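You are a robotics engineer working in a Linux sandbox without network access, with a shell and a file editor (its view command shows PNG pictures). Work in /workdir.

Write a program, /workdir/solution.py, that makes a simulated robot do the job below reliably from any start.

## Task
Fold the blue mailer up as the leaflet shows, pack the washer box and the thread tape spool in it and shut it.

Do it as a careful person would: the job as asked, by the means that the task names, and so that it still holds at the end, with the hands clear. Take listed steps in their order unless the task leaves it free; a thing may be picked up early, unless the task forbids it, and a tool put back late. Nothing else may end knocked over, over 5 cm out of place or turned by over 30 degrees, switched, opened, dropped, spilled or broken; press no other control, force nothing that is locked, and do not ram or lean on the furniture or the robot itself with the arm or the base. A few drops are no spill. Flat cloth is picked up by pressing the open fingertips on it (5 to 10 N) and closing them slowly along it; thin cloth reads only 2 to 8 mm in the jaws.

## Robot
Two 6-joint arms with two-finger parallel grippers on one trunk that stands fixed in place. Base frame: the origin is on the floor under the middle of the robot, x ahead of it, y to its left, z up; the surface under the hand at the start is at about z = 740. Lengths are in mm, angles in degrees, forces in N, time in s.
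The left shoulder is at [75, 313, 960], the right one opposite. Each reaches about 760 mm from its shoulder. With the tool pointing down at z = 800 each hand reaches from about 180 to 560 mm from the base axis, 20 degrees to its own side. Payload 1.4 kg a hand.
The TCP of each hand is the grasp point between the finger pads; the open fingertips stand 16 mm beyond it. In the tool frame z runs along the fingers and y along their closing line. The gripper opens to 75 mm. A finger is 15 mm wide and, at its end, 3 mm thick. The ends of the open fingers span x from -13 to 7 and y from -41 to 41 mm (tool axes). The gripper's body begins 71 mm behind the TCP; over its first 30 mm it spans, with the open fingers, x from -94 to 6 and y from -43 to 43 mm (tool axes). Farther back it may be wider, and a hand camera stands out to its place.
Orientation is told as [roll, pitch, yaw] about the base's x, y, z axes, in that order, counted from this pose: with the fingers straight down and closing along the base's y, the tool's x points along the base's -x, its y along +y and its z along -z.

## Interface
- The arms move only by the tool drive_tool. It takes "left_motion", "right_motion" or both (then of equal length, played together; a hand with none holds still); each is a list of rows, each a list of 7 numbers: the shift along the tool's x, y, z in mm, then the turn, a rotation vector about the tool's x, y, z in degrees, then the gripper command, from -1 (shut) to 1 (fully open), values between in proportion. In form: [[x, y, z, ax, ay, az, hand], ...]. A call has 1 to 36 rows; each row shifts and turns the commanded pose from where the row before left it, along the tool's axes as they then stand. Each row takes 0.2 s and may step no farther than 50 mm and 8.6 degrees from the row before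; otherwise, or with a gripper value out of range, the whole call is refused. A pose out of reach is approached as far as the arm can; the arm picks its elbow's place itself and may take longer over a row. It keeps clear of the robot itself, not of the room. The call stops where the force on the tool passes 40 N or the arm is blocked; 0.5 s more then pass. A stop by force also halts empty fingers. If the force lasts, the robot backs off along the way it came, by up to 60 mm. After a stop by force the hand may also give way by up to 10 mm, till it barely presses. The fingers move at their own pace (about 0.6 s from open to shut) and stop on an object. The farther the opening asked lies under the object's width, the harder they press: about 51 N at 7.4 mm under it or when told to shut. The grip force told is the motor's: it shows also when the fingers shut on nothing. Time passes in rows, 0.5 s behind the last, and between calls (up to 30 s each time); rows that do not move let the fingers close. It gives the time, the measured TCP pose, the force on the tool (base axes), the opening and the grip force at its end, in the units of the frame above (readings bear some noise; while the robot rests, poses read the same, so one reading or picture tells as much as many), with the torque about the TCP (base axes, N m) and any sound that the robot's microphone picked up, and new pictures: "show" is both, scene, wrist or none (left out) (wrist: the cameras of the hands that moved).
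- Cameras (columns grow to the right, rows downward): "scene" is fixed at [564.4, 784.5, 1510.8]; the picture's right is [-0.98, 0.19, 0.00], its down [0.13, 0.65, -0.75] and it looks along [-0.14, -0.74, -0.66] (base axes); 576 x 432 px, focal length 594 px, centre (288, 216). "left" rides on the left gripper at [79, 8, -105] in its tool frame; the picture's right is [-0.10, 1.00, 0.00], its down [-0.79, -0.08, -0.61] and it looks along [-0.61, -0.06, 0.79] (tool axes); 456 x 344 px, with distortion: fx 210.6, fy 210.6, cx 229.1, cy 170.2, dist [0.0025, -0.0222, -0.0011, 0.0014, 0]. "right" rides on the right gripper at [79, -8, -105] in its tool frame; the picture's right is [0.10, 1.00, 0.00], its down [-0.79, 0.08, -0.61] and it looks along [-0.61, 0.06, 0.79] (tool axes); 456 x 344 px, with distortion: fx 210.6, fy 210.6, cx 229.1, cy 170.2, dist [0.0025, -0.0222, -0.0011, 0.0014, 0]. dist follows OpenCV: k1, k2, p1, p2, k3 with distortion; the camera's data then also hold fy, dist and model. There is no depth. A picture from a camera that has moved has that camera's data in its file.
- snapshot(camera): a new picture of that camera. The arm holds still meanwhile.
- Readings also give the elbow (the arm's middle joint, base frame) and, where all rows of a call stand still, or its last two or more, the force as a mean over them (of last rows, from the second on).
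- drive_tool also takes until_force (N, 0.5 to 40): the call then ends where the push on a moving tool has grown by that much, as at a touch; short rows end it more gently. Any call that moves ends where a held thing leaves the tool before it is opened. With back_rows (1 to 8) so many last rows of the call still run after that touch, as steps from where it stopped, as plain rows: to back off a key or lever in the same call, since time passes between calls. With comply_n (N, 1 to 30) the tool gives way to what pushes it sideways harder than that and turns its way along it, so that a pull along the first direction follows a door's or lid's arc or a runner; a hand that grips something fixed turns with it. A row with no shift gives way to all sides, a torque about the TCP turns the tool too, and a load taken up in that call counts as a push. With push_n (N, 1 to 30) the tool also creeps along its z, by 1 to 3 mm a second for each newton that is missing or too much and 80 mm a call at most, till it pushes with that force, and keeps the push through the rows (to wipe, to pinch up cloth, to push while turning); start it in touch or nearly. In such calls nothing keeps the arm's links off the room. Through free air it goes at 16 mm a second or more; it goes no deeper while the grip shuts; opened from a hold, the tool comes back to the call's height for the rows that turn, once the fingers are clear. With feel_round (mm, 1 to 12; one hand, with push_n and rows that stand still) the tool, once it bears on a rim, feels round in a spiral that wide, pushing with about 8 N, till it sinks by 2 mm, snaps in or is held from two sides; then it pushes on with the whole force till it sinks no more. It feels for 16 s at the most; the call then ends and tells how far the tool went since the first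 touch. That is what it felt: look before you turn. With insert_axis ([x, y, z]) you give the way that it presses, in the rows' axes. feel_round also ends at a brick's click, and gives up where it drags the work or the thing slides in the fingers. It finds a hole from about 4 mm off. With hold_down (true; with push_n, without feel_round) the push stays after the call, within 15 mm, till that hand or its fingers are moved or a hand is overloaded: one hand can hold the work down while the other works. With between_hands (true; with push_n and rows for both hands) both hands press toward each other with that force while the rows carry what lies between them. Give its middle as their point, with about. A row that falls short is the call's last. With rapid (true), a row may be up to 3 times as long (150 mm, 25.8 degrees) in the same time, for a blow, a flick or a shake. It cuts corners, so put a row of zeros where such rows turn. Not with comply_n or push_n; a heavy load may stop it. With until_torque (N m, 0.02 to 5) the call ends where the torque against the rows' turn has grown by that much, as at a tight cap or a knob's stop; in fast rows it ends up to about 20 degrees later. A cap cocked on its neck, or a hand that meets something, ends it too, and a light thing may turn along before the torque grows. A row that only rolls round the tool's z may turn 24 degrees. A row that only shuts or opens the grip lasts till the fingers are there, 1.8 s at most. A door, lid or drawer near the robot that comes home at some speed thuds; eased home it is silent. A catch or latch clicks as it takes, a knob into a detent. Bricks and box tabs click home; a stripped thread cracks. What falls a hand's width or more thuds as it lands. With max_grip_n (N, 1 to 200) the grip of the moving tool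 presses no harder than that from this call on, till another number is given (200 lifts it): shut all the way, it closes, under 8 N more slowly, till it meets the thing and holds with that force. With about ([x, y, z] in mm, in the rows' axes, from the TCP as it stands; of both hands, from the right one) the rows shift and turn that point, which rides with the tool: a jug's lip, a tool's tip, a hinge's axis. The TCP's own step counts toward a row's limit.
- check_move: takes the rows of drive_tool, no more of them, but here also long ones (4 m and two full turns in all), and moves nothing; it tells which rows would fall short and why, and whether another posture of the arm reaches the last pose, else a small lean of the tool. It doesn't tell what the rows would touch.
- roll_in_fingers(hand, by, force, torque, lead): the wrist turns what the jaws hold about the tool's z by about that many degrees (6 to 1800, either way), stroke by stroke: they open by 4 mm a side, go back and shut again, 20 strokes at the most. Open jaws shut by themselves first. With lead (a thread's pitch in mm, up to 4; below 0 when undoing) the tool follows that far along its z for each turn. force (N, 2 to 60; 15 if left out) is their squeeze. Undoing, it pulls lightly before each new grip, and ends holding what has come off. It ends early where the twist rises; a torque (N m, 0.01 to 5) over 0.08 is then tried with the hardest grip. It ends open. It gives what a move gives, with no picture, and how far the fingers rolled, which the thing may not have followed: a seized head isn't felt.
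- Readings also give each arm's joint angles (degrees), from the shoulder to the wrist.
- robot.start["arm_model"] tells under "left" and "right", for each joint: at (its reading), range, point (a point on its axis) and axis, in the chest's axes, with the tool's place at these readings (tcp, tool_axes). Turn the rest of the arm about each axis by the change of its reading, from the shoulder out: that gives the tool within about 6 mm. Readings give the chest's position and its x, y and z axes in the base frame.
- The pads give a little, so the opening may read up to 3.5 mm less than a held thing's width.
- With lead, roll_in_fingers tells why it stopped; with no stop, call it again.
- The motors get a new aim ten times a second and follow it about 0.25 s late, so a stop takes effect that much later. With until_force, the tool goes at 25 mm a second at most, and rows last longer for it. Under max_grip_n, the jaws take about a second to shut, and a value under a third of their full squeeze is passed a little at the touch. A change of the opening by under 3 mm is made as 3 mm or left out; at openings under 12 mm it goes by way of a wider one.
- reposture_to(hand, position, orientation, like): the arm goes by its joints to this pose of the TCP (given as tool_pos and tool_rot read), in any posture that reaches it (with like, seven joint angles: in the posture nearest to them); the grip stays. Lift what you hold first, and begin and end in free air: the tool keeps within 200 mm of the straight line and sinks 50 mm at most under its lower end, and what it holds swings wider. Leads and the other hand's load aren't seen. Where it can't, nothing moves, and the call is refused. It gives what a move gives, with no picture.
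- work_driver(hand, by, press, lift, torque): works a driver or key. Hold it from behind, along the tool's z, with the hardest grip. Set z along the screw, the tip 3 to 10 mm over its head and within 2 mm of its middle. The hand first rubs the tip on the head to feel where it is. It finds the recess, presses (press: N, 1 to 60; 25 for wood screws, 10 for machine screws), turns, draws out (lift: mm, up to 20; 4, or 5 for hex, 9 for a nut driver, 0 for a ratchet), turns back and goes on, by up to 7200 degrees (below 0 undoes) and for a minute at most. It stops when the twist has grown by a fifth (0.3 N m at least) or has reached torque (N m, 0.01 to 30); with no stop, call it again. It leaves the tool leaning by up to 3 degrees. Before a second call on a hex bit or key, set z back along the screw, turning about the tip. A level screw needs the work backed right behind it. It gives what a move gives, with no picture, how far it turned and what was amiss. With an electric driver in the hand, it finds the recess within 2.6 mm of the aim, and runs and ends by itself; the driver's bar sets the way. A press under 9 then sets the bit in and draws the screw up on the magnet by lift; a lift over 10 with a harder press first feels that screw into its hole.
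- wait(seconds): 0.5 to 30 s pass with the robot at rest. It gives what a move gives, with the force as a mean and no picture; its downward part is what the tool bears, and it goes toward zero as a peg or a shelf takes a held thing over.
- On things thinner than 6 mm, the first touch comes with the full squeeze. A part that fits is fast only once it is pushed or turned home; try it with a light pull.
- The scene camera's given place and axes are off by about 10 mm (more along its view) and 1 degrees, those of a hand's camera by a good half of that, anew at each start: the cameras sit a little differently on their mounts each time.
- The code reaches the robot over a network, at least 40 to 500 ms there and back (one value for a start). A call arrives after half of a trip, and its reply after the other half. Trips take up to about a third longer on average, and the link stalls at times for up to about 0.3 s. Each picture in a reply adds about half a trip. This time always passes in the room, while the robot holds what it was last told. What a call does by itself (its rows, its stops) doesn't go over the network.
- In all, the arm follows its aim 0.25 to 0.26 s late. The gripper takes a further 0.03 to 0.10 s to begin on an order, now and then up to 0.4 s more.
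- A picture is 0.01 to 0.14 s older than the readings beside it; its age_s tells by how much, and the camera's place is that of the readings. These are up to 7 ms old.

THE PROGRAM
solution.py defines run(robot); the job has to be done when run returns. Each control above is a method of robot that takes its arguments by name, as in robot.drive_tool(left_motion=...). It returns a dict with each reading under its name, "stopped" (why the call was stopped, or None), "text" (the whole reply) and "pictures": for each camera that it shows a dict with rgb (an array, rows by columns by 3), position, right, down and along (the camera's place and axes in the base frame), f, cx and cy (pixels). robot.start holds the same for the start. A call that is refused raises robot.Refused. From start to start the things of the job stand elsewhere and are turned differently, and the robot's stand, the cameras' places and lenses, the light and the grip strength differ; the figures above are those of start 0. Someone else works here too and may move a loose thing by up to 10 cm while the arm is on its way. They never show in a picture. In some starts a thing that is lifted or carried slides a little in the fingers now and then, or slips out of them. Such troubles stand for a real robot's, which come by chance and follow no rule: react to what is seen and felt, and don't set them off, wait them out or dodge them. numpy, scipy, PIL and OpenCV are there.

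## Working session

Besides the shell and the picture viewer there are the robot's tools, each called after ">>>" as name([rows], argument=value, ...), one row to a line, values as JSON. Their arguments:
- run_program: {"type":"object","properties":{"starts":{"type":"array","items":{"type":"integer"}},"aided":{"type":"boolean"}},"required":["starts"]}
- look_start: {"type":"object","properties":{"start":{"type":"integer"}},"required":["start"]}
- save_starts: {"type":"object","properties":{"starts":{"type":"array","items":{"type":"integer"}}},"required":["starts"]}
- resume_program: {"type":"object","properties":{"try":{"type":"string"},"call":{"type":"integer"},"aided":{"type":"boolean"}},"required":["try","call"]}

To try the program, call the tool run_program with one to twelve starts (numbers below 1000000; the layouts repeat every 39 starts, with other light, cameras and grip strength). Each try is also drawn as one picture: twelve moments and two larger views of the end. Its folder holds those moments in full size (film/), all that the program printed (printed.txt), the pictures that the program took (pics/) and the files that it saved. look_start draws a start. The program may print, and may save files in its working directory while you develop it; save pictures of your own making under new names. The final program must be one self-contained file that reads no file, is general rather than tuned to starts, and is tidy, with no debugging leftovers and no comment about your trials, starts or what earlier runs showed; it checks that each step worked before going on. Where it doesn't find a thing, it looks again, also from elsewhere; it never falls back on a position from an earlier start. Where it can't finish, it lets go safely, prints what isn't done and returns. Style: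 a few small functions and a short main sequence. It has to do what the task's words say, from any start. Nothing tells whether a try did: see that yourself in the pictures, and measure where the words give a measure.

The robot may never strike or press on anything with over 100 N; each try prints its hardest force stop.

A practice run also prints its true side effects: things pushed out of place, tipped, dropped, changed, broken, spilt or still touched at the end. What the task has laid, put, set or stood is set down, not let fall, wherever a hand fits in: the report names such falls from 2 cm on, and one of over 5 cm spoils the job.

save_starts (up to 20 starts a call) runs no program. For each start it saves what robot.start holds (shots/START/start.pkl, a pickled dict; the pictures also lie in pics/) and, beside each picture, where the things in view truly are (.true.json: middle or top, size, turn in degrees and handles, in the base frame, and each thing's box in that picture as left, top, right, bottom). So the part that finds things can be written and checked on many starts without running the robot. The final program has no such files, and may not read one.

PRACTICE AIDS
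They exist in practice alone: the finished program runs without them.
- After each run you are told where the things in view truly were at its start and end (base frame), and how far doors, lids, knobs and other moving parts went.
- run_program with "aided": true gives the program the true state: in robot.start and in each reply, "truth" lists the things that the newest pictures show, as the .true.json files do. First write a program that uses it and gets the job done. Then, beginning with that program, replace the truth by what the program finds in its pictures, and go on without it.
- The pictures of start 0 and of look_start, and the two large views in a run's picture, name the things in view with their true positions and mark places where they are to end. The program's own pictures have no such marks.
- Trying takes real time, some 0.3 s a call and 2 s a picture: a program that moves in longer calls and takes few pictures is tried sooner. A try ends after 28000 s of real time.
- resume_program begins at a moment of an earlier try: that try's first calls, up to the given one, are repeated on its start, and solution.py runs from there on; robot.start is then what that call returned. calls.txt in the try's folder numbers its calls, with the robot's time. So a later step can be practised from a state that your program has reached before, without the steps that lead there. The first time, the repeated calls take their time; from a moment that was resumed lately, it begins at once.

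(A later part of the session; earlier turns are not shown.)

```bash
cd /workdir; cat dev/kit.py; cat dev/ops.py
```

```text
import pickle, os
from scipy.optimize import least_squares
np.set_printoptions(precision=1,suppress=True,linewidth=200)
def pix(p,X):
    x=X[...,0]/X[...,2]; y=X[...,1]/X[...,2]
    if 'dist' in p:
        k1,k2,p1,p2,k3=p['dist']; r2=np.minimum(x*x+y*y,2.2); g=1+k1*r2+k2*r2**2+k3*r2**3
        x,y=x*g+2*p1*x*y+p2*(r2+2*x*x), y*g+p1*(r2+2*y*y)+2*p2*x*y
    return np.stack([p['cx']+p['f']*x,p['cy']+p.get('fy',p['f'])*y],-1)
tf=apply
def se3(v): return frame(Rotation.from_rotvec(v[3:]).as_matrix(),v[:3])
NOM={'left':se3([79.2,7.7,-104.2,-0.4964,-0.5475,1.6017]),'right':se3([79.2,-7.8,-104.4,-0.5337,-0.4839,1.4153])}
def fingerpts(half=37.5):
    ZA=np.array([14,8,0,-10,-20,-30,-40.]); ZB=np.array([13,8,0,-10,-20,-30,-40.])
    A=[3.42,4.5,5.92,7.65,11.58,15.82,19.99];B=[-6.64,-12.42,-20.61,-28.76,-37.15,-45.61,-54.0]; P=[];D=[];O=[]
    for s in(-1,1):
        for z in np.arange(14,-40,-2.):
            f=lambda z:np.array([6,s*(half+np.interp(-z,-ZA,A)),z]); P.append(f(z));D.append(f(z-1)-f(z));O.append([0,s,0])
        for z in np.arange(13,-40,-2.):
            f=lambda z:np.array([np.interp(-z,-ZB,B),s*(half+2.54*(16-z)/56),z]); P.append(f(z));D.append(f(z-1)-f(z));O.append([0,-s,0])
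        for y in (1,1.5,2,1,1.5,2): P.append([6,s*(half+y),16]);D.append([0,1,0]);O.append([0,0,1])
    return np.array(P),np.array(D),np.array(O,float)
def calib(p,h):
    P,D,O=fingerpts(); v=np.zeros(6); PR=np.r_[[1/5.]*3,[1/.01]*3]
    img=cv2.GaussianBlur(p['rgb'].astype(np.float32).max(-1),(0,0),.6)
    for W in (25,25,15,8,4,3,2,2):
        Ci=inv(NOM[h]@se3(v)); u=pix(p,tf(Ci,P)); e=pix(p,tf(Ci,P+.3*D))-u
        n=np.c_[e[:,1],-e[:,0]]; n/=np.linalg.norm(n,axis=1)[:,None]; n*=np.sign(((pix(p,tf(Ci,P+O*.3))-u)*n).sum(1))[:,None]
        s=np.arange(-W-3,W+3.1,.5); U=u[:,None]+s[None,:,None]*n[:,None]; q=map_coordinates(img,[U[...,1],U[...,0]],order=1,mode='nearest')
        g=(q[:,7:-5]-q[:,5:-7])*(q[:,12:]>q[:,:-12]*1.4+10)*(q[:,:-12]<100); i=g.argmax(1); ii=np.clip(i,1,g.shape[1]-2)
        a_,b_,c_=[g[np.arange(len(i)),ii+k] for k in(-1,0,1)]; r=s[6:-6][i]+np.clip(.25*(a_-c_)/np.minimum(a_-2*b_+c_,-1e-6),-.25,.25)
        m=u+r[:,None]*n; ok=g.max(1)>6
        res=lambda v:((pix(p,tf(inv(NOM[h]@se3(v)),P))-m)*n).sum(1)
        for it in range(4):
            r=res(v); J=np.stack([(res(v+np.eye(6)[j]*1e-4)-r)/1e-4 for j in range(6)],1); w=ok/(1+(r/(W/(3+it)))**2)/max(1,W/3)**2
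            v=v-np.linalg.solve(J.T@(J*w[:,None])+np.diag(PR**2),J.T@(w*r)+PR**2*v)
    print('calib',h,v*[1,1,1,57,57,57],ok.sum(),'%.2f'%np.median(abs(r[ok])))
    return NOM[h]@se3(v)
def samples():
    polys=[np.array(v[3],np.float32) for v in PANELS.values()]
    P=[];N=[]
    for q in polys:
        for a,b in zip(q,np.roll(q,-1,0)):
            L=np.linalg.norm(b-a); d=(b-a)/L; n=np.array([d[1],-d[0]])
            k=int(L//4)
            for t in (np.arange(k)+.5)/max(k,1):
                x=a+t*(b-a)
                if all(cv2.pointPolygonTest(r,tuple(map(float,x+n*s)),False)<0 for r in polys for s in(1.5,6)): P.append([*x,THICK]);N.append([*n,0])
    return np.array(P),np.array(N)
def flatfit(p,C,sig=(25,15,8,4,3,3)):
    P,N=samples()
    f=cv2.GaussianBlur(p['rgb'].astype(np.float32),(0,0),.6); b=(f[...,2]-f[...,0])/(f[...,2]+f[...,0]+20); d=f[...,2]-f[...,0]
    for W in sig:
      for rep in range(2):
        Ci=inv(C); X=tf(Ci,P); u=pix(p,X); e=pix(p,tf(Ci,P+np.cross([0,0,1],N)*.5))-u
        n=np.c_[e[:,1],-e[:,0]]; n/=np.linalg.norm(n,axis=1)[:,None]; n*=np.sign(((pix(p,tf(Ci,P+N*.5))-u)*n).sum(1))[:,None]
        s=np.arange(-W-3,W+3.1,.5); U=u[:,None]+s[None,:,None]*n[:,None]
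        v=map_coordinates(b,[U[...,1],U[...,0]],order=1,cval=np.nan); dv=map_coordinates(d,[U[...,1],U[...,0]],order=1,cval=np.nan)
        ok=(v[:,:-12]>.12)&(v[:,12:]<-.08); g=np.where(ok,np.nan_to_num(dv[:,5:-7]-dv[:,7:-5]),0)*np.exp(-(s[6:-6]/W)**2/2)
        i=g.argmax(1); good=(g.max(1)>3)&(X[:,2]>20); r=s[6:-6][i]
        ii=np.clip(i,1,g.shape[1]-2); a_,b_,c_=[g[np.arange(len(i)),ii+k] for k in(-1,0,1)]; r=r+np.clip(.25*(a_-c_)/np.minimum(a_-2*b_+c_,-1e-6),-.25,.25)
        J=np.stack([((pix(p,tf(inv(C@se3(np.eye(6)[k]*h)),P))-u)*n).sum(1)/h for k,h in enumerate([.1]*3+[1e-4]*3)],1)
        w=good*1.
        for it in range(5):
            x=np.linalg.solve(J.T@(J*w[:,None])+np.diag([1e-2]*3+[300]*3)*W/3,J.T@(w*r)); w=good/(1+((r-J@x)/(W/4))**2)
        C=C@se3(x)
    return C,good.sum(),np.median(abs((r-J@x)[good]))
short=lambda n:n.replace('blue mailer ','').replace('right ','R').replace('left ','L').replace(' wall','').replace('wall ','').replace(' ','')
NAMES={S+a:b+S for S in 'LR' for a,b in (('frontear','fear'),('backear','bear'),('outer','outer'),('top','top'),('inner','inner'),('lidwing','wing'))}|{'tuckflap':'flap','lidflap':'flap'}
class Bot:
    def __init__(s,robot):
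        s.r=robot; s.last=robot.start; s.n=0; s.L=Arm('left',s.last); s.R=Arm('right',s.last); s.ang={}; s.mount=dict(NOM); s.M=np.eye(4); s.tilt=0; s.truth(s.last); s.log=[]
    def truth(s,rep):
        s.fresh=set()
        for t in rep.get('truth') or []:
            if 'now' in t: s.ang[NAMES.get(short(t['name']),short(t['name']))]=t['now']; s.fresh.add(NAMES.get(short(t['name']),short(t['name'])))
            if t['name']=='blue mailer': s.Mt=frame(turn(UP,t['yaw']),[*t['centre'][:2],740]); s.tm=t
        if s.n==0: s.M=s.Mt
    def hinges(s):
        print('      ',' '.join('%s=%.0f'%kv+'?'*(kv[0] not in s.fresh) for kv in sorted(s.ang.items()) if abs(kv[1])>2.5),s.tm['centre'],s.tm['yaw'],s.tm['tilt'],flush=True)
    def see(s,cam='scene'):
        s.n+=1; rep=s.r.snapshot(camera=cam); s.truth(rep); s.hinges(); s.keep(rep); return rep['pictures'][cam]
    def look(s,tag=''):
        f=set()
        for c in ('left','right','scene'):
            s.n+=1; rep=s.r.snapshot(camera=c); s.truth(rep); f|=s.fresh; s.keep(rep)
        s.fresh=f; print('look',tag,s.n); s.hinges(); s.M=s.Mt; s.save(s.n,True)
    def wait(s,t): s.n+=1; s.hear(s.r.wait(seconds=t))
    def hear(s,rep):
        for l in rep['text'].split('\n'):
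            if l and not l.startswith(('time_s','left_','right_','chest','left joints','right joints')): print('  TEXT',s.n,l[:150],[k for k in rep if not k.startswith(('left_','right_','chest'))])
    def keep(s,rep):
        for c,p in rep['pictures'].items():
            pickle.dump(dict(cam=c,pic=p,q={a.hand:a.q for a in(s.L,s.R)},mis={a.hand:a.misreading for a in(s.L,s.R)},op={a.hand:a.opening for a in(s.L,s.R)},mount=s.mount,ang=dict(s.ang),fresh=set(s.fresh),tm=s.tm),open('v%03d_%s.pkl'%(s.n,c),'wb'))
    def move(s,ways,tag='',**k):
        n=max(len(w) for w in ways.values()); rows={a:[] for a in ways}
        for i in range(n):
            aims={a:w[min(i,len(w)-1)] for a,w in ways.items()}; c=max(a.count(m) for a,m in aims.items())
            for a,m in aims.items():
                if leeway(a.hand,m.pose)<0: print('  !leeway',a.hand,inverse(a.hand,m.pose))
                rows[a]+=a.rows(m,c)
        N=len(next(iter(rows.values())))
        for i in range(0,N,36):
            kk=dict(k)
            if i+36<N: kk.pop('show',None)
            s.last=s.r.drive_tool(**{a.hand+'_motion':r[i:i+36] for a,r in rows.items()},**kk); s.n+=1
            for a in(s.L,s.R): a.read(s.last)
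            s.hear(s.last)
            bad=[(k_,v) for k_,v in s.last.items() if 'out of reach' in k_]
            if s.last['stopped'] or bad:
                print('  !!',s.last['stopped'],bad)
                old={a:a.aim for a in(s.L,s.R)}
                for a in (s.L,s.R): a.restart(a.aim.gap)
                if 'left the tool' in str(s.last['stopped']): return s.move({a:[old[a]] for a in old},tag,**k)
                for a in (s.L,s.R): s.rep(a,'STOP')
                s.see(); raise SystemExit
        if tag is not None:
            s.rep(next(iter(ways)),tag)
        if k.get('show'): s.truth(s.last); s.hinges(); s.keep(s.last)
        s.save(s.n,True)
    def rep(s,a,tag):
        T=inv(s.M)@a.pose(); W=inv(s.M)@a.aim.pose
        print('#%d'%s.n,tag,a.hand[0],'p',T[:3,3],'e',T[:3,3]-W[:3,3],'r',rotvec(T[:3,:3]@W[:3,:3].T).round(),'F',s.M[:3,:3].T@a.exerted(),'o',a.opening,'g',a.squeeze,flush=True)
    def at(s,p,R,gap=None,force=(0,0,0),torque=(0,0,0),pace=30): return Aim(s.M@frame(R,p),gap,s.M[:3,:3]@force,s.M[:3,:3]@torque,pace)
    def go(s,a,*aims,**k): s.move({a:list(aims)},**k)
    def parked(s,a): return Aim(frame(pointing([0,0,-1],[-1,0,0]),[270,360*SIDE[a.hand],930]),75,pace=45)
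    def park(s,*arms): s.move({a:[Aim(frame(a.aim.pose[:3,:3],[*a.aim.pose[:2,3],max(a.aim.pose[2,3],900)])),s.parked(a)] for a in arms},tag=None)
    def calibrate(s,arms):
        V=[]
        for a in arms:
            d=s.M[:2,3]-[60,300*SIDE[a.hand]]; H=turn(UP,np.degrees(np.arctan2(d[1],d[0])))
            for i,(p,z,x) in enumerate((([-10,0,130],[.1,0,-1],[-1,0,0]),([0,-20,90],[.1,-.45,-1],[-.4,1,0]),([0,20,90],[.1,.45,-1],[-.4,-1,0]),([-20,0,80],[.5,0,-1],[-1,0,0]))):
                s.go(a,Aim(frame(H@pointing(z,x),s.M[:3,3]+H@p),75,pace=45),tag=None); s.n+=1; rep=s.r.snapshot(camera=a.hand); pic=rep['pictures'][a.hand]; s.keep(rep)
                if i==0: s.mount[a.hand]=calib(pic,a.hand)
                C,n,r=flatfit(pic,inv(s.M)@a.pose()@inv(TIP)@s.mount[a.hand])
                if n>80: V.append((a,a.q,C@inv(s.mount[a.hand])@TIP))
            s.park(a)
        def res(v):
            M=s.M@twist([*v[12:14],0,0,0,v[14]]); o=[]
            for a,q,m in V:
                D=inv(forward(a.hand,q+v[(a is s.R)*6:][:6])[0])@M@m; o+=[*D[:3,3],*rotvec(D[:3,:3])*4]
            return np.r_[o,v[:12]/1.5,v[12:]*[2,2,3]]
        r=least_squares(res,np.zeros(15),loss='soft_l1'); v=r.x; print('offsets',v,len(V),'rms %.1f'%r.fun[:-15].std())
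        s.L.misreading,s.R.misreading=v[:6],v[6:12]
        for a in(s.L,s.R): a.aim.pose=forward(a.hand,a.wanted+a.misreading)[0]
    def save(s,name,quiet=False):
        r,s.r=s.r,None; pickle.dump((dict({k:v for k,v in s.__dict__.items() if k!='hinges'},L=s.L.__dict__|{'aim':s.L.aim.__dict__},R=s.R.__dict__|{'aim':s.R.aim.__dict__},last=None)),open('st_%s.pkl'%name,'wb')); s.r=r
        if not quiet: print('== saved',name,'call',s.n)
def resume(robot,path):
    d=pickle.load(open('/workdir/runs/'+path,'rb')); b=Bot.__new__(Bot); b.__dict__=d; b.r=robot; b.last=robot.start
    for k in 'LR':
        a=Arm.__new__(Arm); a.__dict__=d[k]; m=Aim.__new__(Aim); m.__dict__=a.aim; a.aim=m; setattr(b,k,a)
    b.ang={NAMES.get(k,k):v for k,v in b.ang.items()}; b.fresh=set()
    return b
HAND={1:'R',-1:'L'}
def aim(F,p,wrist,camera,gap=0,other=None,force=(0,0,0),torque=(0,0,0),pace=20):
    A=F[:3,:3]; R=pointing(-A@wrist,A@camera); p=apply(F,p)
    if other is not None: p=p+R[:,1]*np.sign(R[:,1]@A@other)*gap/2
    return Aim(frame(R,p),gap,A@force,np.linalg.det(A)*A@torque,pace)
def back_off(a,d,gap=None,pace=35): return Aim(a.pose@frame(p=[0,0,-d]),a.gap if gap is None else gap,pace=pace)
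def shifted(a,d,gap=None,pace=35): return Aim(frame(p=d)@a.pose,a.gap if gap is None else gap,pace=pace)
def sided(M,s): return M@np.diag([s,1,1,1])
def walled(M,s,w,th): return sided(M,s)@frame(np.array([[1,0,0],[0,-w*sin(th),w*cos(th)],[0,cos(th),sin(th)]]),[0,w*53.9,1.5])
arm=lambda b,s:getattr(b,HAND[s])
def home(M,s): return aim(sided(M,s),[190,-50,150],[.62,-.2,.75],[0,-1,0],75,pace=40)
def go_home(b,s,*via): b.go(arm(b,s),*via,home(b.W,s),tag=None)
def hold(b,a,F,p,wrist,camera,N=10):
    at=lambda z,**k:aim(F,[*p,z],wrist,camera,**k)
    b.go(a,shifted(at(12),[0,0,110]),at(30),at(9),at(5,force=[0,0,-N]),tag='hold')
ray=lambda a:np.array([0,-cos(a),sin(a)])
def swing(b,top=116):
    L,R,M=b.L,b.R,b.M; x=-48
    hold(b,R,M,[55,84],[.3,.68,.66],[1,0,0],N=11)
    def hook(al,F=0):
        n=np.array([0,sin(al),cos(al)])
        return aim(M,np.array([x,53.9,1.5])+165.8*ray(al)-1.5*n-25*ray(max(al,55)),ray(55),[-1,0,0],55,UP,F*n,pace=14)
    a=hook(0); o=lambda d,**k:shifted(a,M[:3,:3]@d,**k)
    b.go(L,shifted(aim(M,[x,-110,0],ray(80),[-1,0,0],55),[0,0,150],pace=40),o([0,-28,45]),o([0,-28,-6],pace=15),o([0,0,-6],pace=10),*[hook(al,.6+al/130) for al in np.linspace(10,top,10)],tag='top')
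    b.wait(3); b.go(L,hook(100),hook(85),hook(72),tag=None)
    b.go(R,shifted(R.aim,[0,0,6],pace=8),back_off(shifted(R.aim,[0,0,12]),60),home(b.W,1),tag=None)
def wall_grip(M,s,th,gap=0,press=0,T=0,tilt=38,pace=14):
    F=walled(M,s,-1,th); down=F[:3,:3].T@[0,0,-press]
    return aim(F,[44,0,34],[sin(tilt),0,cos(tilt)],[1,0,0],gap,force=down,torque=np.array([-T,0,0])+np.cross([0,0,-34],down),pace=pace)
def tipped(M,al): return M@frame(p=[0,53.9,1.5])@frame(turn([-1,0,0],al))@frame(p=[0,-53.9,-1.5])
def lower(b,tilt=24):
    L,M,W=b.L,b.M,b.W@frame(turn(UP,24)); G=lambda M,th,**k:wall_grip(M,-1,th,tilt=tilt,**k)
    g=lambda al,phi,**k:G(tipped(M,al),phi-al,**k)
    b.go(L,g(66,64,gap=55),g(66,64,gap=20),g(66,64),g(66,64),tag='pinch')
    b.go(L,*[g(al,62,press=1) for al in (50,35,20)],g(0,65,press=2,T=100),g(0,85,press=2,T=130),tag='low')
    D=inv(M)@W; v=np.r_[D[:3,3],rotvec(D[:3,:3])]
    b.go(L,*[G(M@twist(v*t),85,press=2,T=130) for t in (.25,.5,.75,1)],tag='carry')
    b.go(L,*[G(W,th,press=1+th/50,T=2.1*th) for th in (100,115,128,140)],show='both',tag='top'); b.wait(11)
    b.M=b.W@frame(turn(UP,-10)); b.go(L,G(W,115,T=100,press=1),G(W,88,press=1),G(b.M,88,press=1),G(b.M,85),tag=None); leave(b,-1)
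def overfold_back(b,top=140):
    a=b.R; M=b.M; rest=max(b.ang['back'],47)
    def at(th,gap=0,T=0,out=0,pace=14):
        F=walled(M,1,1,th); down=F[:3,:3].T@[0,0,-T/108-1*(T>0)]
        return aim(F,[104+out,0,33+out/4],[sin(30),0,cos(30)],[-1,0,0],gap,force=down,torque=np.array([-T,0,0])+np.cross([0,0,-33],down),pace=pace)
    t0=rest+10
    b.go(a,at(80,45,out=90,pace=40),at(t0,45,out=45,pace=30),at(t0,45,pace=20),at(t0),at(t0),tag='pinch')
    b.go(a,*[at(th,T=4*(th-max(rest,th/2))) for th in np.linspace(t0+15,top,5)],show='both',tag='top'); b.wait(11)
    b.go(a,at(110,T=100),at(84),at(84,30),at(84,30,out=45,pace=30),at(84,30,out=90,pace=40),home(b.W,1),tag=None)
def take(b,s):
    a=arm(b,s); g=wall_grip(b.M,s,b.ang['front'],gap=36,pace=20)
    b.go(a,shifted(back_off(g,70),[0,0,50],pace=40),back_off(g,45),g,wall_grip(b.M,s,b.ang['front']),wall_grip(b.M,s,88,press=1),wall_grip(b.W,s,88,press=2),tag='take'); b.M=b.W
def leave(b,s):
    a=arm(b,s); g=wall_grip(b.M,s,85,gap=30)
    go_home(b,s,Aim(a.aim.pose),Aim(a.aim.pose,30),back_off(g,45),shifted(back_off(g,70),[0,0,50]))
def ear(b,s,w,top=150):
    a=arm(b,s); F=walled(b.M,s,w,b.ang['back'] if w>0 else 88); r=36
    def at(th,f=0,o=0,up=0,pace=14):
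        n=np.array([-sin(th),cos(th),0]); c=np.array([85+r*cos(th),r*sin(th),np.interp(th,[60,130],[17,17 if w<0 else 8])])-(5+o)*n
        return aim(F,c,[sin(35),np.interp(th,[0,60,150],[-.05,0.05,.45]),cos(35)],[-1,0,0],0,force=f*n-[0,0,f*.35*(th>95)],pace=pace)
    b.go(a,back_off(at(0,o=12),90,pace=40),back_off(at(0,o=12),40),at(0,o=12),*[at(th,f=th/62) for th in np.linspace(20,top,7)],show='both',tag='ear'); b.wait(6)
    b.go(a,at(top-25,f=1),at(105),at(85,o=8),back_off(at(85,o=8),80),tag=None)
u2=lambda a:np.array([cos(a),0,sin(a)])
def chain(al,ga,d=32): return np.array([88.2,0,1.5])+58*u2(al)+7*u2(al+ga/2)+d*u2(al+ga)+2*u2(al+ga-90)
def hem_aim(F,p,tau,gap,force=(0,0,0),pace=12,lean=32):
    w=u2(90-tau)
    return aim(F,p,w*cos(lean)+[0,-sin(lean),0],[0,-1,0],gap,u2(-tau),force,pace=pace)
def roll(b,s,stages,**k):
    F=sided(b.M,s)
    for ga,r,d in stages:
        P,Q=chain(90,ga,d),np.array([90,0,r]); d=P-Q
        b.go(arm(b,s),hem_aim(F,P,np.degrees(np.arctan2(d[2],-d[0])),norm(d),[-1.2*(ga<90),0,-ga/50]),tag='roll%d'%ga,**k)
def raise_side(b,s):
    a,h=arm(b,s),arm(b,-s); F=sided(b.M,s)
    rolled=lambda t:b.M@frame(p=[-s*88.2,0,8*t])@frame(turn([0,-s,0],15*t))@frame(p=[s*88.2,0,0])
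    b.go(h,wall_grip(rolled(.5),-s,88),wall_grip(rolled(1),-s,88),tag=None)
    P=chain(20,15,40)
    b.go(a,hem_aim(F,P+[70,0,25],58,0,pace=40),hem_aim(F,P+[40,0,-4],58,0,pace=25),hem_aim(F,P,58,0,pace=20),tag=None)
    b.go(h,wall_grip(rolled(.5),-s,88),wall_grip(b.M,-s,88,press=3),tag=None)
    b.go(a,*[hem_aim(F,chain(al,ga,42),55,g,al/80*u2(al+ga+90)) for al,ga,g in ((36,14,0),(52,15,20),(68,16,40),(84,20,54))],tag='raise')
def lid_aim(M,s,th,gap,out=0,pace=20): return aim(walled(M,s,1,th),[62+out,0,112+out/3],[sin(70),0,cos(70)],[0,0,1],gap,pace=pace)
def steady_lid(b,s):
    b.go(arm(b,s),lid_aim(b.M,s,88,70,out=95,pace=40),lid_aim(b.M,s,80,70,out=80),lid_aim(b.M,s,80,70),lid_aim(b.M,s,84,8),lid_aim(b.M,s,92,8),show='both',tag='lid')
def hem_pinch(b,s):
    a=arm(b,s); F=sided(b.M,s)
    at=lambda g,z,f=1,pace=12:hem_aim(F,[86.7-g if g else 83,0,z],0,g,[0,f/4,-f],pace=pace)
    b.go(a,at(30,24),at(36,15),at(38,4,3),show='wrist',tag='floor',max_grip_n=12)
    z=apply(inv(F),a.pose()[:3,3])[2]+5
    b.go(a,at(38,z,0),show='wrist',tag='up')
    b.go(a,at(24,z,0),at(12,z,0),at(0,z,0),at(0,z,0),at(0,z,0),show='wrist',tag='pinch')
    for n in (20,30,45):
        if a.opening>11: b.go(a,at(0,z,0),at(0,z,0),show='wrist',tag='pinch%d'%n,max_grip_n=n)
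    b.go(a,at(0,z,20),show='wrist',tag='down'); b.wait(2); b.see(a.hand)
    b.go(a,at(0,z,8),at(18,z,4),show='wrist',tag='18')
    b.go(a,hem_aim(F,[38,0,14],0,66),hem_aim(F,[38,0,85],0,66,pace=25),tag=None,max_grip_n=200)
def ridge(b,s):
    a=arm(b,s); F=sided(b.M,s)
    top=lambda z,f=0,pace=20:aim(F,[80,0,z],[0,-sin(14),cos(14)],[1,0,0],0,force=[0,f/8,-f],pace=pace)
    b.go(a,top(85),top(63,2,10),top(61,24),show='wrist',tag='ridge'); b.wait(1.5)
    go_home(b,s,top(62,2),top(100))
def free_lid(b,s):
    go_home(b,s,lid_aim(b.M,s,88,60),lid_aim(b.M,s,88,60,out=95,pace=30))
ROLL=((45,50,40),(70,48,40),(100,45,39),(115,42,38),(130,38,37),(145,33,36),(160,30,32))
def tab(b):
    a=b.ang
    for S in 'LR':
        al,be,ga=a['outer'+S],a['top'+S],a['inner'+S]; p=np.array([88.2,0,1.5])+58*u2(al)+7*u2(al+be)+58.9*u2(al+be+ga); print('   '+S+' %.1f %.1f %.1f x %.1f z %.2f'%(al,be,ga,p[0],p[2]),end='')
    print(' back',a['back'],'front',a['front'],b.last['time_s'],b.tm['centre'],b.tm['yaw'])
def lidded(M,s,la): return walled(M@frame(p=[0,0,58]),s,1,90+la)
def flapped(M,s,la,ph): return lidded(M,s,la)@frame(turn([-1,0,0],ph),[0,0,104.7])
TILT=65; FT=55
def lid_grip(M,s,la,gap=0,out=0,press=0,pace=20):
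    w=u2(90-TILT); return aim(lidded(M,s,la),[59,0,28]+out*w,w,[0,0,-1],gap,force=[0,0,-press],pace=pace)
def flap_grip(M,s,la,ph,gap=0,out=0,press=0,pace=20):
    w=u2(90-45); F=flapped(M,s,la,ph); return aim(F,[44,0,22]+out*w,w,[1,0,0],gap,force=F[:3,:3].T@[0,0,-press],pace=pace)
def lean(b): return b.ang['lid']+b.ang['back']-90
def grasped(b,h,pose):
    b.holder=h.hand; b.grip=inv(pose)@b.M; follow(b)
def follow(b):
    T=(b.L if b.holder=='left' else b.R).pose()@b.grip
    b.M=frame(turn(UP,np.degrees(np.arctan2(T[1,0],T[0,0]))),[*T[:2,3],740])
def work(b,a,*aims,**k):
    h=b.L if a is b.R else b.R; base=h.aim.load-getattr(h,'bracing',0); ways=[]
    for m in aims:
        F=m.load[:3]; Fh=F*[1,1,0]; p=m.pose[:3,3]; q=apply(inv(b.M),p)
        h.bracing=-np.r_[Fh,np.cross(p-h.aim.pose[:3,3],Fh)+np.cross(b.M[:3,1]*(q[1]-54),F-Fh)]
        ways.append(Aim(h.aim.pose,None,*np.split(base+h.bracing,2),pace=m.pace))
    b.move({a:list(aims),h:ways},**k); follow(b)
def hold_lid(b,s):
    g=lambda la=lean(b),*a,**k:lid_grip(b.M,s,la,*a,**k); h=arm(b,s)
    b.go(h,g(gap=56,out=125,pace=40),g(gap=56,pace=25),g(),g(0,press=3),g(0,press=3),tag='lid',max_grip_n=200); grasped(b,h,h.aim.pose)
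def hold_flap(b,s):
    g=lambda *a,**k:flap_grip(b.M,s,lean(b),b.ang['flap'],*a,**k); h=arm(b,s)
    b.go(h,g(40,out=70,pace=40),g(40),g(),g(press=5),g(press=5),tag='flapgrip',max_grip_n=200); grasped(b,h,h.aim.pose)
def release(b,s,d,gap=36):
    a=arm(b,s); o=Aim(a.aim.pose,gap); go_home(b,s,Aim(a.aim.pose),o,back_off(o,d))
def wing(b,s,top=160):
    a=arm(b,s)
    def at(th,gap=0,o=0,r=35,pace=14,f=0):
        n=np.array([-sin(th),cos(th),0]); c=np.array([77+r*cos(th),r*sin(th),np.interp(th,[90,150],[48,36])])-(1.5+o+np.interp(th,[0,80,100],[4,3,0]))*n
        if gap is None: gap=c[1]+2
        return aim(lidded(b.M,s,lean(b)),c,[sin(TILT),np.interp(th,[0,60,95,135],[.14,.25,.25,.05]),cos(TILT)],[0,0,-1],gap,[0,-1,0],force=f*n*[1,th<100,0],pace=pace)
    work(b,a,back_off(at(0,o=14),50,pace=40),at(0,o=14,pace=20),at(20,f=.9),at(40,f=1.7),show='wrist',tag='w40')
    work(b,a,at(60,f=2.3),at(78,46,f=2.9),show='wrist',tag='w78')
    work(b,a,at(95,46,f=3.3),at(115,41,f=3),at(135,29,f=2),show='wrist',tag='w135')
    work(b,a,at(150,None,r=32),at(top,None,r=31),show='wrist',tag='wing'); b.wait(6)
    work(b,a,at(135,32,f=1),at(110,43),at(85,46,o=6),back_off(at(85,46,o=6),45),home(b.W,s),tag=None)
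def flap(b,s=1,top=102):
    a=arm(b,s); r=42
    def at(ph,o=0,f=0,pace=14):
        n=np.array([0,cos(ph),-sin(ph)]); c=np.array([25,r*sin(ph),104.7+r*cos(ph)])-(5+o)*n; t=np.interp(ph,[0,90],[42,24])
        return aim(lidded(b.M,s,lean(b)),c,[sin(t),.12,cos(t)],[1,0,0],0,force=f*n,pace=pace)
    def reached():
        p=apply(inv(lidded(b.M,s,lean(b))),a.pose()[:3,3]); return np.degrees(np.arctan2(p[1],p[2]-104.7)+5/r),np.hypot(p[1],p[2]-104.7)
    work(b,a,back_off(at(0,o=16),55,pace=40),at(0,o=16,pace=20),at(10,f=.5),show='wrist',tag='f10')
    ph=10; extra=0
    for i in range(12):
        goal=min(top,ph+22); work(b,a,at(goal,f=goal/18+extra),show='wrist',tag='f%d'%goal)
        ph,rr=reached(); extra=np.clip(extra+(goal-ph)/15,-2,4); print('   reached %.0f r %.0f extra %.1f'%(ph,rr,extra))
        if ph>top-6: break
    b.wait(4); b.see(a.hand)
    work(b,a,at(80,f=2),at(55,o=8),back_off(at(55,o=8),50),home(b.W,s),tag=None)
def straddle(M,s,la,ph,gap=None,d=(28,28),f=0,pace=12,lift=0):
    I=np.eye(4); P=apply(flapped(I,1,la,ph),[0,-1.5,d[0]]); Q=apply(lidded(I,1,la),[0,-1.5,104.7-d[1]]); c=Q-P
    w=unit([0,-max(c[2],0),c[1]])
    return aim(sided(M,s),P+lift*w,w+[np.interp(la,[0,45],[.45,.15]),0,0],[1,0,0],gap or norm(c),[0,1,0],force=[0,0,-f],pace=pace)
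def tuck(b,s=1):
    a=arm(b,s); S=lambda *v,**k:straddle(b.M,s,*v,**k); ph=b.ang['flap']
    b.go(a,shifted(S(0,ph,50,lift=25),b.M[:3,:3]@[s*60,-30,10],pace=40),S(0,ph,50,lift=18,pace=25),S(0,ph,50,f=.5),S(8,ph+12,50,f=2),S(18,ph+16,50,f=2.5),show='both',tag='t18')
    b.go(a,S(30,ph+15,52,f=2.6),S(42,ph+13,52,f=2.5),show='both',tag='t42')
    b.go(a,S(49,85,f=3),S(50,98,f=3.5),show='both',tag='t50')
    b.go(a,S(52,114,f=3.5),show='both',tag='t52')
    b.go(a,S(60,115,f=3.5),show='both',tag='t60')
    b.go(a,S(68,110,f=3.5),show='both',tag='t68')
def lidst(b):
    a=b.ang; print('      ',' '.join('%s=%.0f'%(k,a[k])+'?'*(k not in b.fresh) for k in ('lid','flap','wingL','wingR','back')),b.tm['centre'],b.tm['yaw'],b.tm['tilt'],'M',b.M[:2,3],'%.1f'%np.degrees(np.arctan2(b.M[1,0],b.M[0,0])),b.last['time_s'])
def shut(b,s=1):
    a=arm(b,s)
    at=lambda la,gap,f,lean=28,lift=0:aim(sided(b.M,s),apply(lidded(np.eye(4),1,la),[0,-1.5-lift,80]),[.15,-sin(lean),cos(lean)],[1,0,0],gap,[0,-1,0],force=[0,0,-f],pace=12)
    b.go(a,at(74,48,1.5),at(82,52,2.5),show='both',tag='s82')
    b.go(a,at(90,52,4),at(91,52,7),show='both',tag='s90'); b.wait(9); b.see('right')
    go_home(b,s,at(90,52,2),at(90,52,0,lift=10),at(90,52,0,lift=60))
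```

```bash
cd /workdir; cat src/tv.py src/t1.py; cat dev/e29.py dev/e30.py; cat dev/t14.py; cat dev/lay.py; for i in 24 25 26 27 28; do echo "--- e$i"; cat dev/e$i.py; done
```

```text
# offline helpers
import pickle,glob,time,os,sys
for f in ('core','model','vision'): exec(open('/workdir/src/%s.py'%f).read())
np.set_printoptions(precision=1,suppress=True,linewidth=200)
def se3(v): return frame(Rotation.from_rotvec(v[3:]).as_matrix(),v[:3])
NOM={-1:inv(TIP)@se3([79.2,7.7,-104.2,-0.4964,-0.5475,1.6017]),1:inv(TIP)@se3([79.2,-7.8,-104.4,-0.5337,-0.4839,1.4153])}
def mkarms():
    A={}
    for h in NOM:
        a=Arm.__new__(Arm); a.side=h; a.name=NAME[h]; a.errors=np.zeros(15); a.mount=NOM[h]; a.cast=.31; A[h]=a
    return A
def loadold(f,A,cal=False):
    d=pickle.load(open(f,'rb'))
    for h,a in A.items():
        a.q=d['q'][a.name]; a.opening=d['op'][a.name]
        if cal: a.errors=np.r_[d['mis'][a.name],np.zeros(9)]; a.mount=inv(TIP)@d['mount'][a.name]
    s=-1 if d['cam']=='left' else 1
    v=View(A[s],A[-s],d['pic']); v.d=d; return v
def overlay(v,img,gam=.7):
    o=(255*(v.rgb[...,::-1]/255)**gam*(.7+.3*v.known[...,None])).astype(np.uint8); e=cv2.morphologyEx(np.uint8(img),cv2.MORPH_GRADIENT,np.ones((2,2)))>0; o[e]=(0,0,255); return o
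def sheet(ims,cols,sc=1):
    ims=[cv2.resize(i if i.ndim==3 else np.dstack([i]*3),None,fx=sc,fy=sc,interpolation=cv2.INTER_AREA) for i in ims]
    while len(ims)%cols: ims.append(ims[0]*0)
    cv2.imwrite('/workdir/tmp/a.png',np.vstack([np.hstack(ims[i:i+cols]) for i in range(0,len(ims),cols)]))
def newname(n):
    for a,b in (('fear','front ear'),('bear','back ear'),('outer','outer'),('top','top'),('inner','inner'),('wing','wing')):
        if n[:-1]==a: return {'L':'left ','R':'right '}[n[-1]]+b
    return n
def top_image(V): return np.dstack([mosaic(V,[v.rgb[...,c] for v in V])[0] for c in (2,1,0)]).astype(np.uint8)
exec(open('tv.py').read()); ims=[]
for k in (18,22,33,4):
    fs=[f for f in sorted(glob.glob('/workdir/runs/046_start%d/v0*.pkl'%k)) if 'scene' not in f][:20]; A=mkarms(); t=time.time()
    V=[loadold(f,A) for f in fs[:6]]
    for h in A:
        W=[v for v in V if v.arm.side==h]; A[h].mount=find_mount(W); b=np.concatenate([v.tint(2,0).ravel() for v in W]); A[h].cast=np.median(b[b>.17])
    V=[loadold(f,A) for f in fs[:6]]; M=find_blank(V); t1=time.time(); M2=calibrate(A,V,M); V=[loadold(f,A) for f in fs[:(20 if k!=33 else 13)]]; M2=calibrate(A,V,M2); t2=time.time(); T=Table(V,M2); tm=V[0].d['tm']
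    print(k,place(M),place(M2),tm['centre'],tm['yaw'],'cast %.2f %.2f'%(A[1].cast,A[-1].cast),'edge',np.degrees(np.arctan2(T.inward[1],T.inward[0])).round(),T.edge,'t %.1f %.1f %.1f'%(t1-t,t2-t1,time.time()-t2)); print('   ',A[-1].errors,A[1].errors)
    im=top_image(V[:6]); im[abs(T.depth(GRID))<2]=(0,0,255); ims+=[im[::-1,::-1].copy(),np.uint8(np.clip(T.room*3,0,200)+55*(T.room>0))[::-1,::-1].copy()]
sheet(ims,2,1.9)
def survey(b):
    for tip,w,x in (([350,340,970],[-.2,0,1],[-.2,1,0]),([380,140,970],[-.2,.25,1],[-.2,1,0]),([450,260,960],[-.35,0,1],[-1,0,0])):
        b.move({a:[aim(np.diag([1,SIDE[a.hand],1,1]),tip,np.array(w),x,75,pace=45)] for a in (b.L,b.R)},tag=None)
        for a in (b.L,b.R): b.n+=1; b.keep(b.r.snapshot(camera=a.hand))
def extra(b):
    M=b.M; W=frame(turn(UP,-90),[400,np.clip(M[1,3],-100,0),740])
    for f in (lambda s:home(W,s),lambda s:aim(sided(W,s),[130,30,110],u2(28),[0,0,-1],75,pace=40),lambda s:aim(sided(W,s),[130,0,60],u2(40)+[0,-.6,0],[0,-1,0],75,pace=40)):
        b.move({arm(b,s):[f(s)] for s in (1,-1)},tag=None)
        for a in (b.L,b.R): b.n+=1; b.keep(b.r.snapshot(camera=a.hand))
    b.park(b.L,b.R)
def swing2(b,top=116):
    L,R,M=b.L,b.R,b.M; x=-52
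    hold(b,R,M,[55,84],[.55,.62,.56],[1,0,0],N=12)
    def hook(al,N=0,F=0,under=0,out=0,down=0,pace=14):
        n=np.array([0,sin(al),cos(al)]); H=np.interp(al,[0,60,116],[78,64,44])
        return aim(M,np.array([x,53.9,1.5])+(165.8+out)*ray(al)-1.5*n-under*ray(max(al,H)),ray(H),[-1,0,0],66,UP,F*n-N*ray(al)-down*UP,pace=pace)
    a=hook(0,out=9)
    b.go(L,shifted(a,[0,0,130],pace=40),shifted(a,[0,0,20],pace=25),hook(0,out=9,down=2,pace=8),show='wrist',tag='table')
    b.go(L,hook(0,N=5,down=1.5,pace=6),show='wrist',tag='edge')
    b.go(L,hook(4,N=4,F=1,pace=8),show='both',tag='a4')
    b.go(L,hook(12,N=4,F=1.3),hook(25,N=4,F=1.3),show='both',tag='a25')
    b.go(L,hook(40,N=3,F=1.3,under=6),hook(55,N=2,F=1.3,under=16),show='both',tag='a55')
    b.go(L,hook(70,N=1,F=1.3,under=24),*[hook(al,F=1.4,under=25) for al in (85,100,top)],show='both',tag='top')
def run(robot):
    b=Bot(robot); survey(b); b.park(b.L,b.R); b.calibrate((b.L,b.R)); extra(b); b.look('cal'); b.save('cal')
    if abs(b.tm['yaw']+130)<10: swing2(b)
def swing2(b,top=116):
    L,R,M=b.L,b.R,b.M; x=-52
    def hook(al,N=0,F=0,under=0,out=0,down=0,pace=14):
        n=np.array([0,sin(al),cos(al)]); H=np.interp(al,[0,60,116],[82,64,44])
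        return aim(M,np.array([x,53.9,1.5])+(165.8+out)*ray(al)-1.5*n-under*ray(max(al,H)),ray(H),[-1,0,0],72,UP,F*n-N*ray(al)-down*UP,pace=pace)
    def tip(): print('      outer tip',apply(inv(M)@L.pose(),[[0,s*L.opening/2,0] for s in(1,-1)]).ravel())
    a=hook(0,out=7)
    b.go(L,shifted(a,[0,0,130],pace=40),shifted(a,[0,0,20],pace=25),shifted(a,[0,0,5],pace=8),tag='above'); tip()
    b.go(L,hook(0,out=7,down=4.5,pace=8),show='wrist',tag='table'); tip()
    b.go(L,hook(0,out=3,N=4,down=4.5,pace=6),tag='edge0'); tip()
    b.go(L,hook(0,N=7.5,down=4.5,pace=6),show='wrist',tag='edge'); tip()
    b.go(L,hook(0,N=5,down=1,pace=6),tag='ease'); tip()
    b.go(L,hook(4,N=4.5,F=1,pace=8),show='both',tag='a4'); tip()
    b.go(L,hook(12,N=4,F=1.3),hook(25,N=4,F=1.3),show='both',tag='a25')
    b.go(L,hook(40,N=3,F=1.3,under=6),hook(55,N=2,F=1.3,under=16),show='both',tag='a55')
    b.go(L,hook(70,N=1,F=1.3,under=24),*[hook(al,F=1.4,under=25) for al in (85,100,top)],show='both',tag='top')
def run(robot):
    b=resume(robot,'046_start18/st_42.pkl'); swing2(b)
exec(open('/workdir/dev/dry.py').read())
def score(M,H=68,x=-55):
    out={}
    def hook(al):
        n=np.array([0,sin(al),cos(al)])
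        return aim(M,np.array([x,53.9,1.5])+165.8*ray(al)-1.5*n-np.interp(al,[0,60],[14,24])*ray(max(al,H)),ray(H),[-1,0,0],75,UP)
    A={'hook':[shifted(hook(0),M[:3,:3]@[0,-20,-3])]+[hook(a) for a in (0,30,60,90,116)],
       'pinch':[wall_grip(tipped(M,al),-1,ph-al,tilt=24) for al,ph in((66,64),(35,62),(0,65),(0,85))]}
    for k,v in A.items(): out[k]=min(leeway('left',a.pose) for a in v)
    out['body']=min(body_distance(np.vstack([apply(a.pose,v) for v in HP(50).values()])).min() for v in A.values() for a in v)
    out['hold']=min(leeway('right',aim(M,[55,84,z],[.55,.62,.56],[1,0,0]).pose) for z in (5,90))
    return out
for D in (151,220,285):
  for yaw in (-122,-130,-138):
    row=[]
    for t in (140,200,260,320):
        n=np.array([.707,-.707,0]); R=turn(UP,yaw); P=n*0+np.array([.707,.707,0])*t
        c=P+n*(D-35-(R@[-55,-112,0])@n); s=score(frame(R,c+[0,0,740])); row.append('(%3.0f,%4.0f) %3.0f %3.0f %3.0f b%3.0f'%(*c[:2],s['hook'],s['pinch'],s['hold'],s['body']))
    print(D,yaw,' | '.join(row))
for yaw in (-90,-105,-122):
    row=[]
    for y in (0,60,120):
        R=turn(UP,yaw); c=np.array([270-35-(R@[-55,-112,0])[0],y,0]); s=score(frame(R,c+[0,0,740])); row.append('(%3.0f,%4.0f) %3.0f %3.0f %3.0f b%3.0f'%(*c[:2],s['hook'],s['pinch'],s['hold'],s['body']))
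    print(33,yaw,' | '.join(row))
M=frame(turn(UP,-137),[364,16,740]); a=aim(M,np.array([-48,53.9,1.5])+165.8*ray(0)-25*ray(55)+[0,-28,-7.5],ray(55),[-1,0,0],55,UP); print(body_distance(np.vstack([apply(a.pose,v) for v in HP(50).values()])).min())
import json,glob,pickle,cv2,numpy as np
ims=[]
for k in range(39):
    T={}
    for f in glob.glob('/workdir/shots/%d/**/*.true.json'%k,recursive=True):
        d=json.load(open(f)); d=d if isinstance(d,list) else d.get('things',d)
        for t in d: T[t['name']]=t
    g=lambda n:(np.round(T[n]['centre'][:2]).astype(int).tolist(),int(T[n].get('yaw',0))) if n in T else None
    s=pickle.load(open('/workdir/shots/%d/start.pkl'%k,'rb'))
    print(k,g('blue mailer'),'W',g('washer box'),'S',g('thread tape spool'),'Lf',g('leaflet'),[n for n in T if not n.startswith(('blue m','washer box','thread tape','leaflet'))],np.round(s['pictures']['scene']['position']).astype(int).tolist())
    im=s['pictures']['scene']['rgb'][...,::-1].copy(); im=cv2.resize(im,None,fx=.5,fy=.5,interpolation=cv2.INTER_AREA); cv2.putText(im,str(k),(3,16),0,.6,(0,0,255),2); ims.append(im)
ims.append(ims[0]*0)
for j in range(2): cv2.imwrite('/workdir/tmp/lay%d.png'%j,np.vstack([np.hstack(ims[j*20+i:j*20+i+5]) for i in range(0,20,5)]))
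--- e24
def run(robot):
    b=resume(robot,'039_start0/st_129.pkl'); b.hinges=lambda:tab(b)
    hem_pinch(b,1); b.look('caught'); ridge(b,1); b.look('two'); b.save('two')
--- e25
def run(robot):
    b=resume(robot,'040_start0/st_two.pkl'); b.hinges=lambda:lidst(b)
    hold_lid(b,-1); wing(b,1); b.see('right'); flap(b); release(b,-1,125); b.look('flap'); b.save('flap')
    hold_flap(b,1); wing(b,-1); release(b,1,70); b.look('wings'); b.save('wings')
--- e26
def run(robot):
    b=resume(robot,'042_start0/st_154.pkl'); b.hinges=lambda:lidst(b)
    flap(b); release(b,-1,125); b.look('flap'); b.save('flap')
    hold_flap(b,1); wing(b,-1); release(b,1,70); b.look('wings'); b.save('wings')
    tuck(b); b.see()
--- e27
def run(robot):
    b=resume(robot,'043_start0/st_wings.pkl'); b.hinges=lambda:lidst(b)
    tuck(b); b.see()
--- e28
def run(robot):
    b=resume(robot,'044_start0/st_187.pkl'); b.hinges=lambda:lidst(b)
    shut(b); b.look('shut'); b.wait(20); b.look('later')
```

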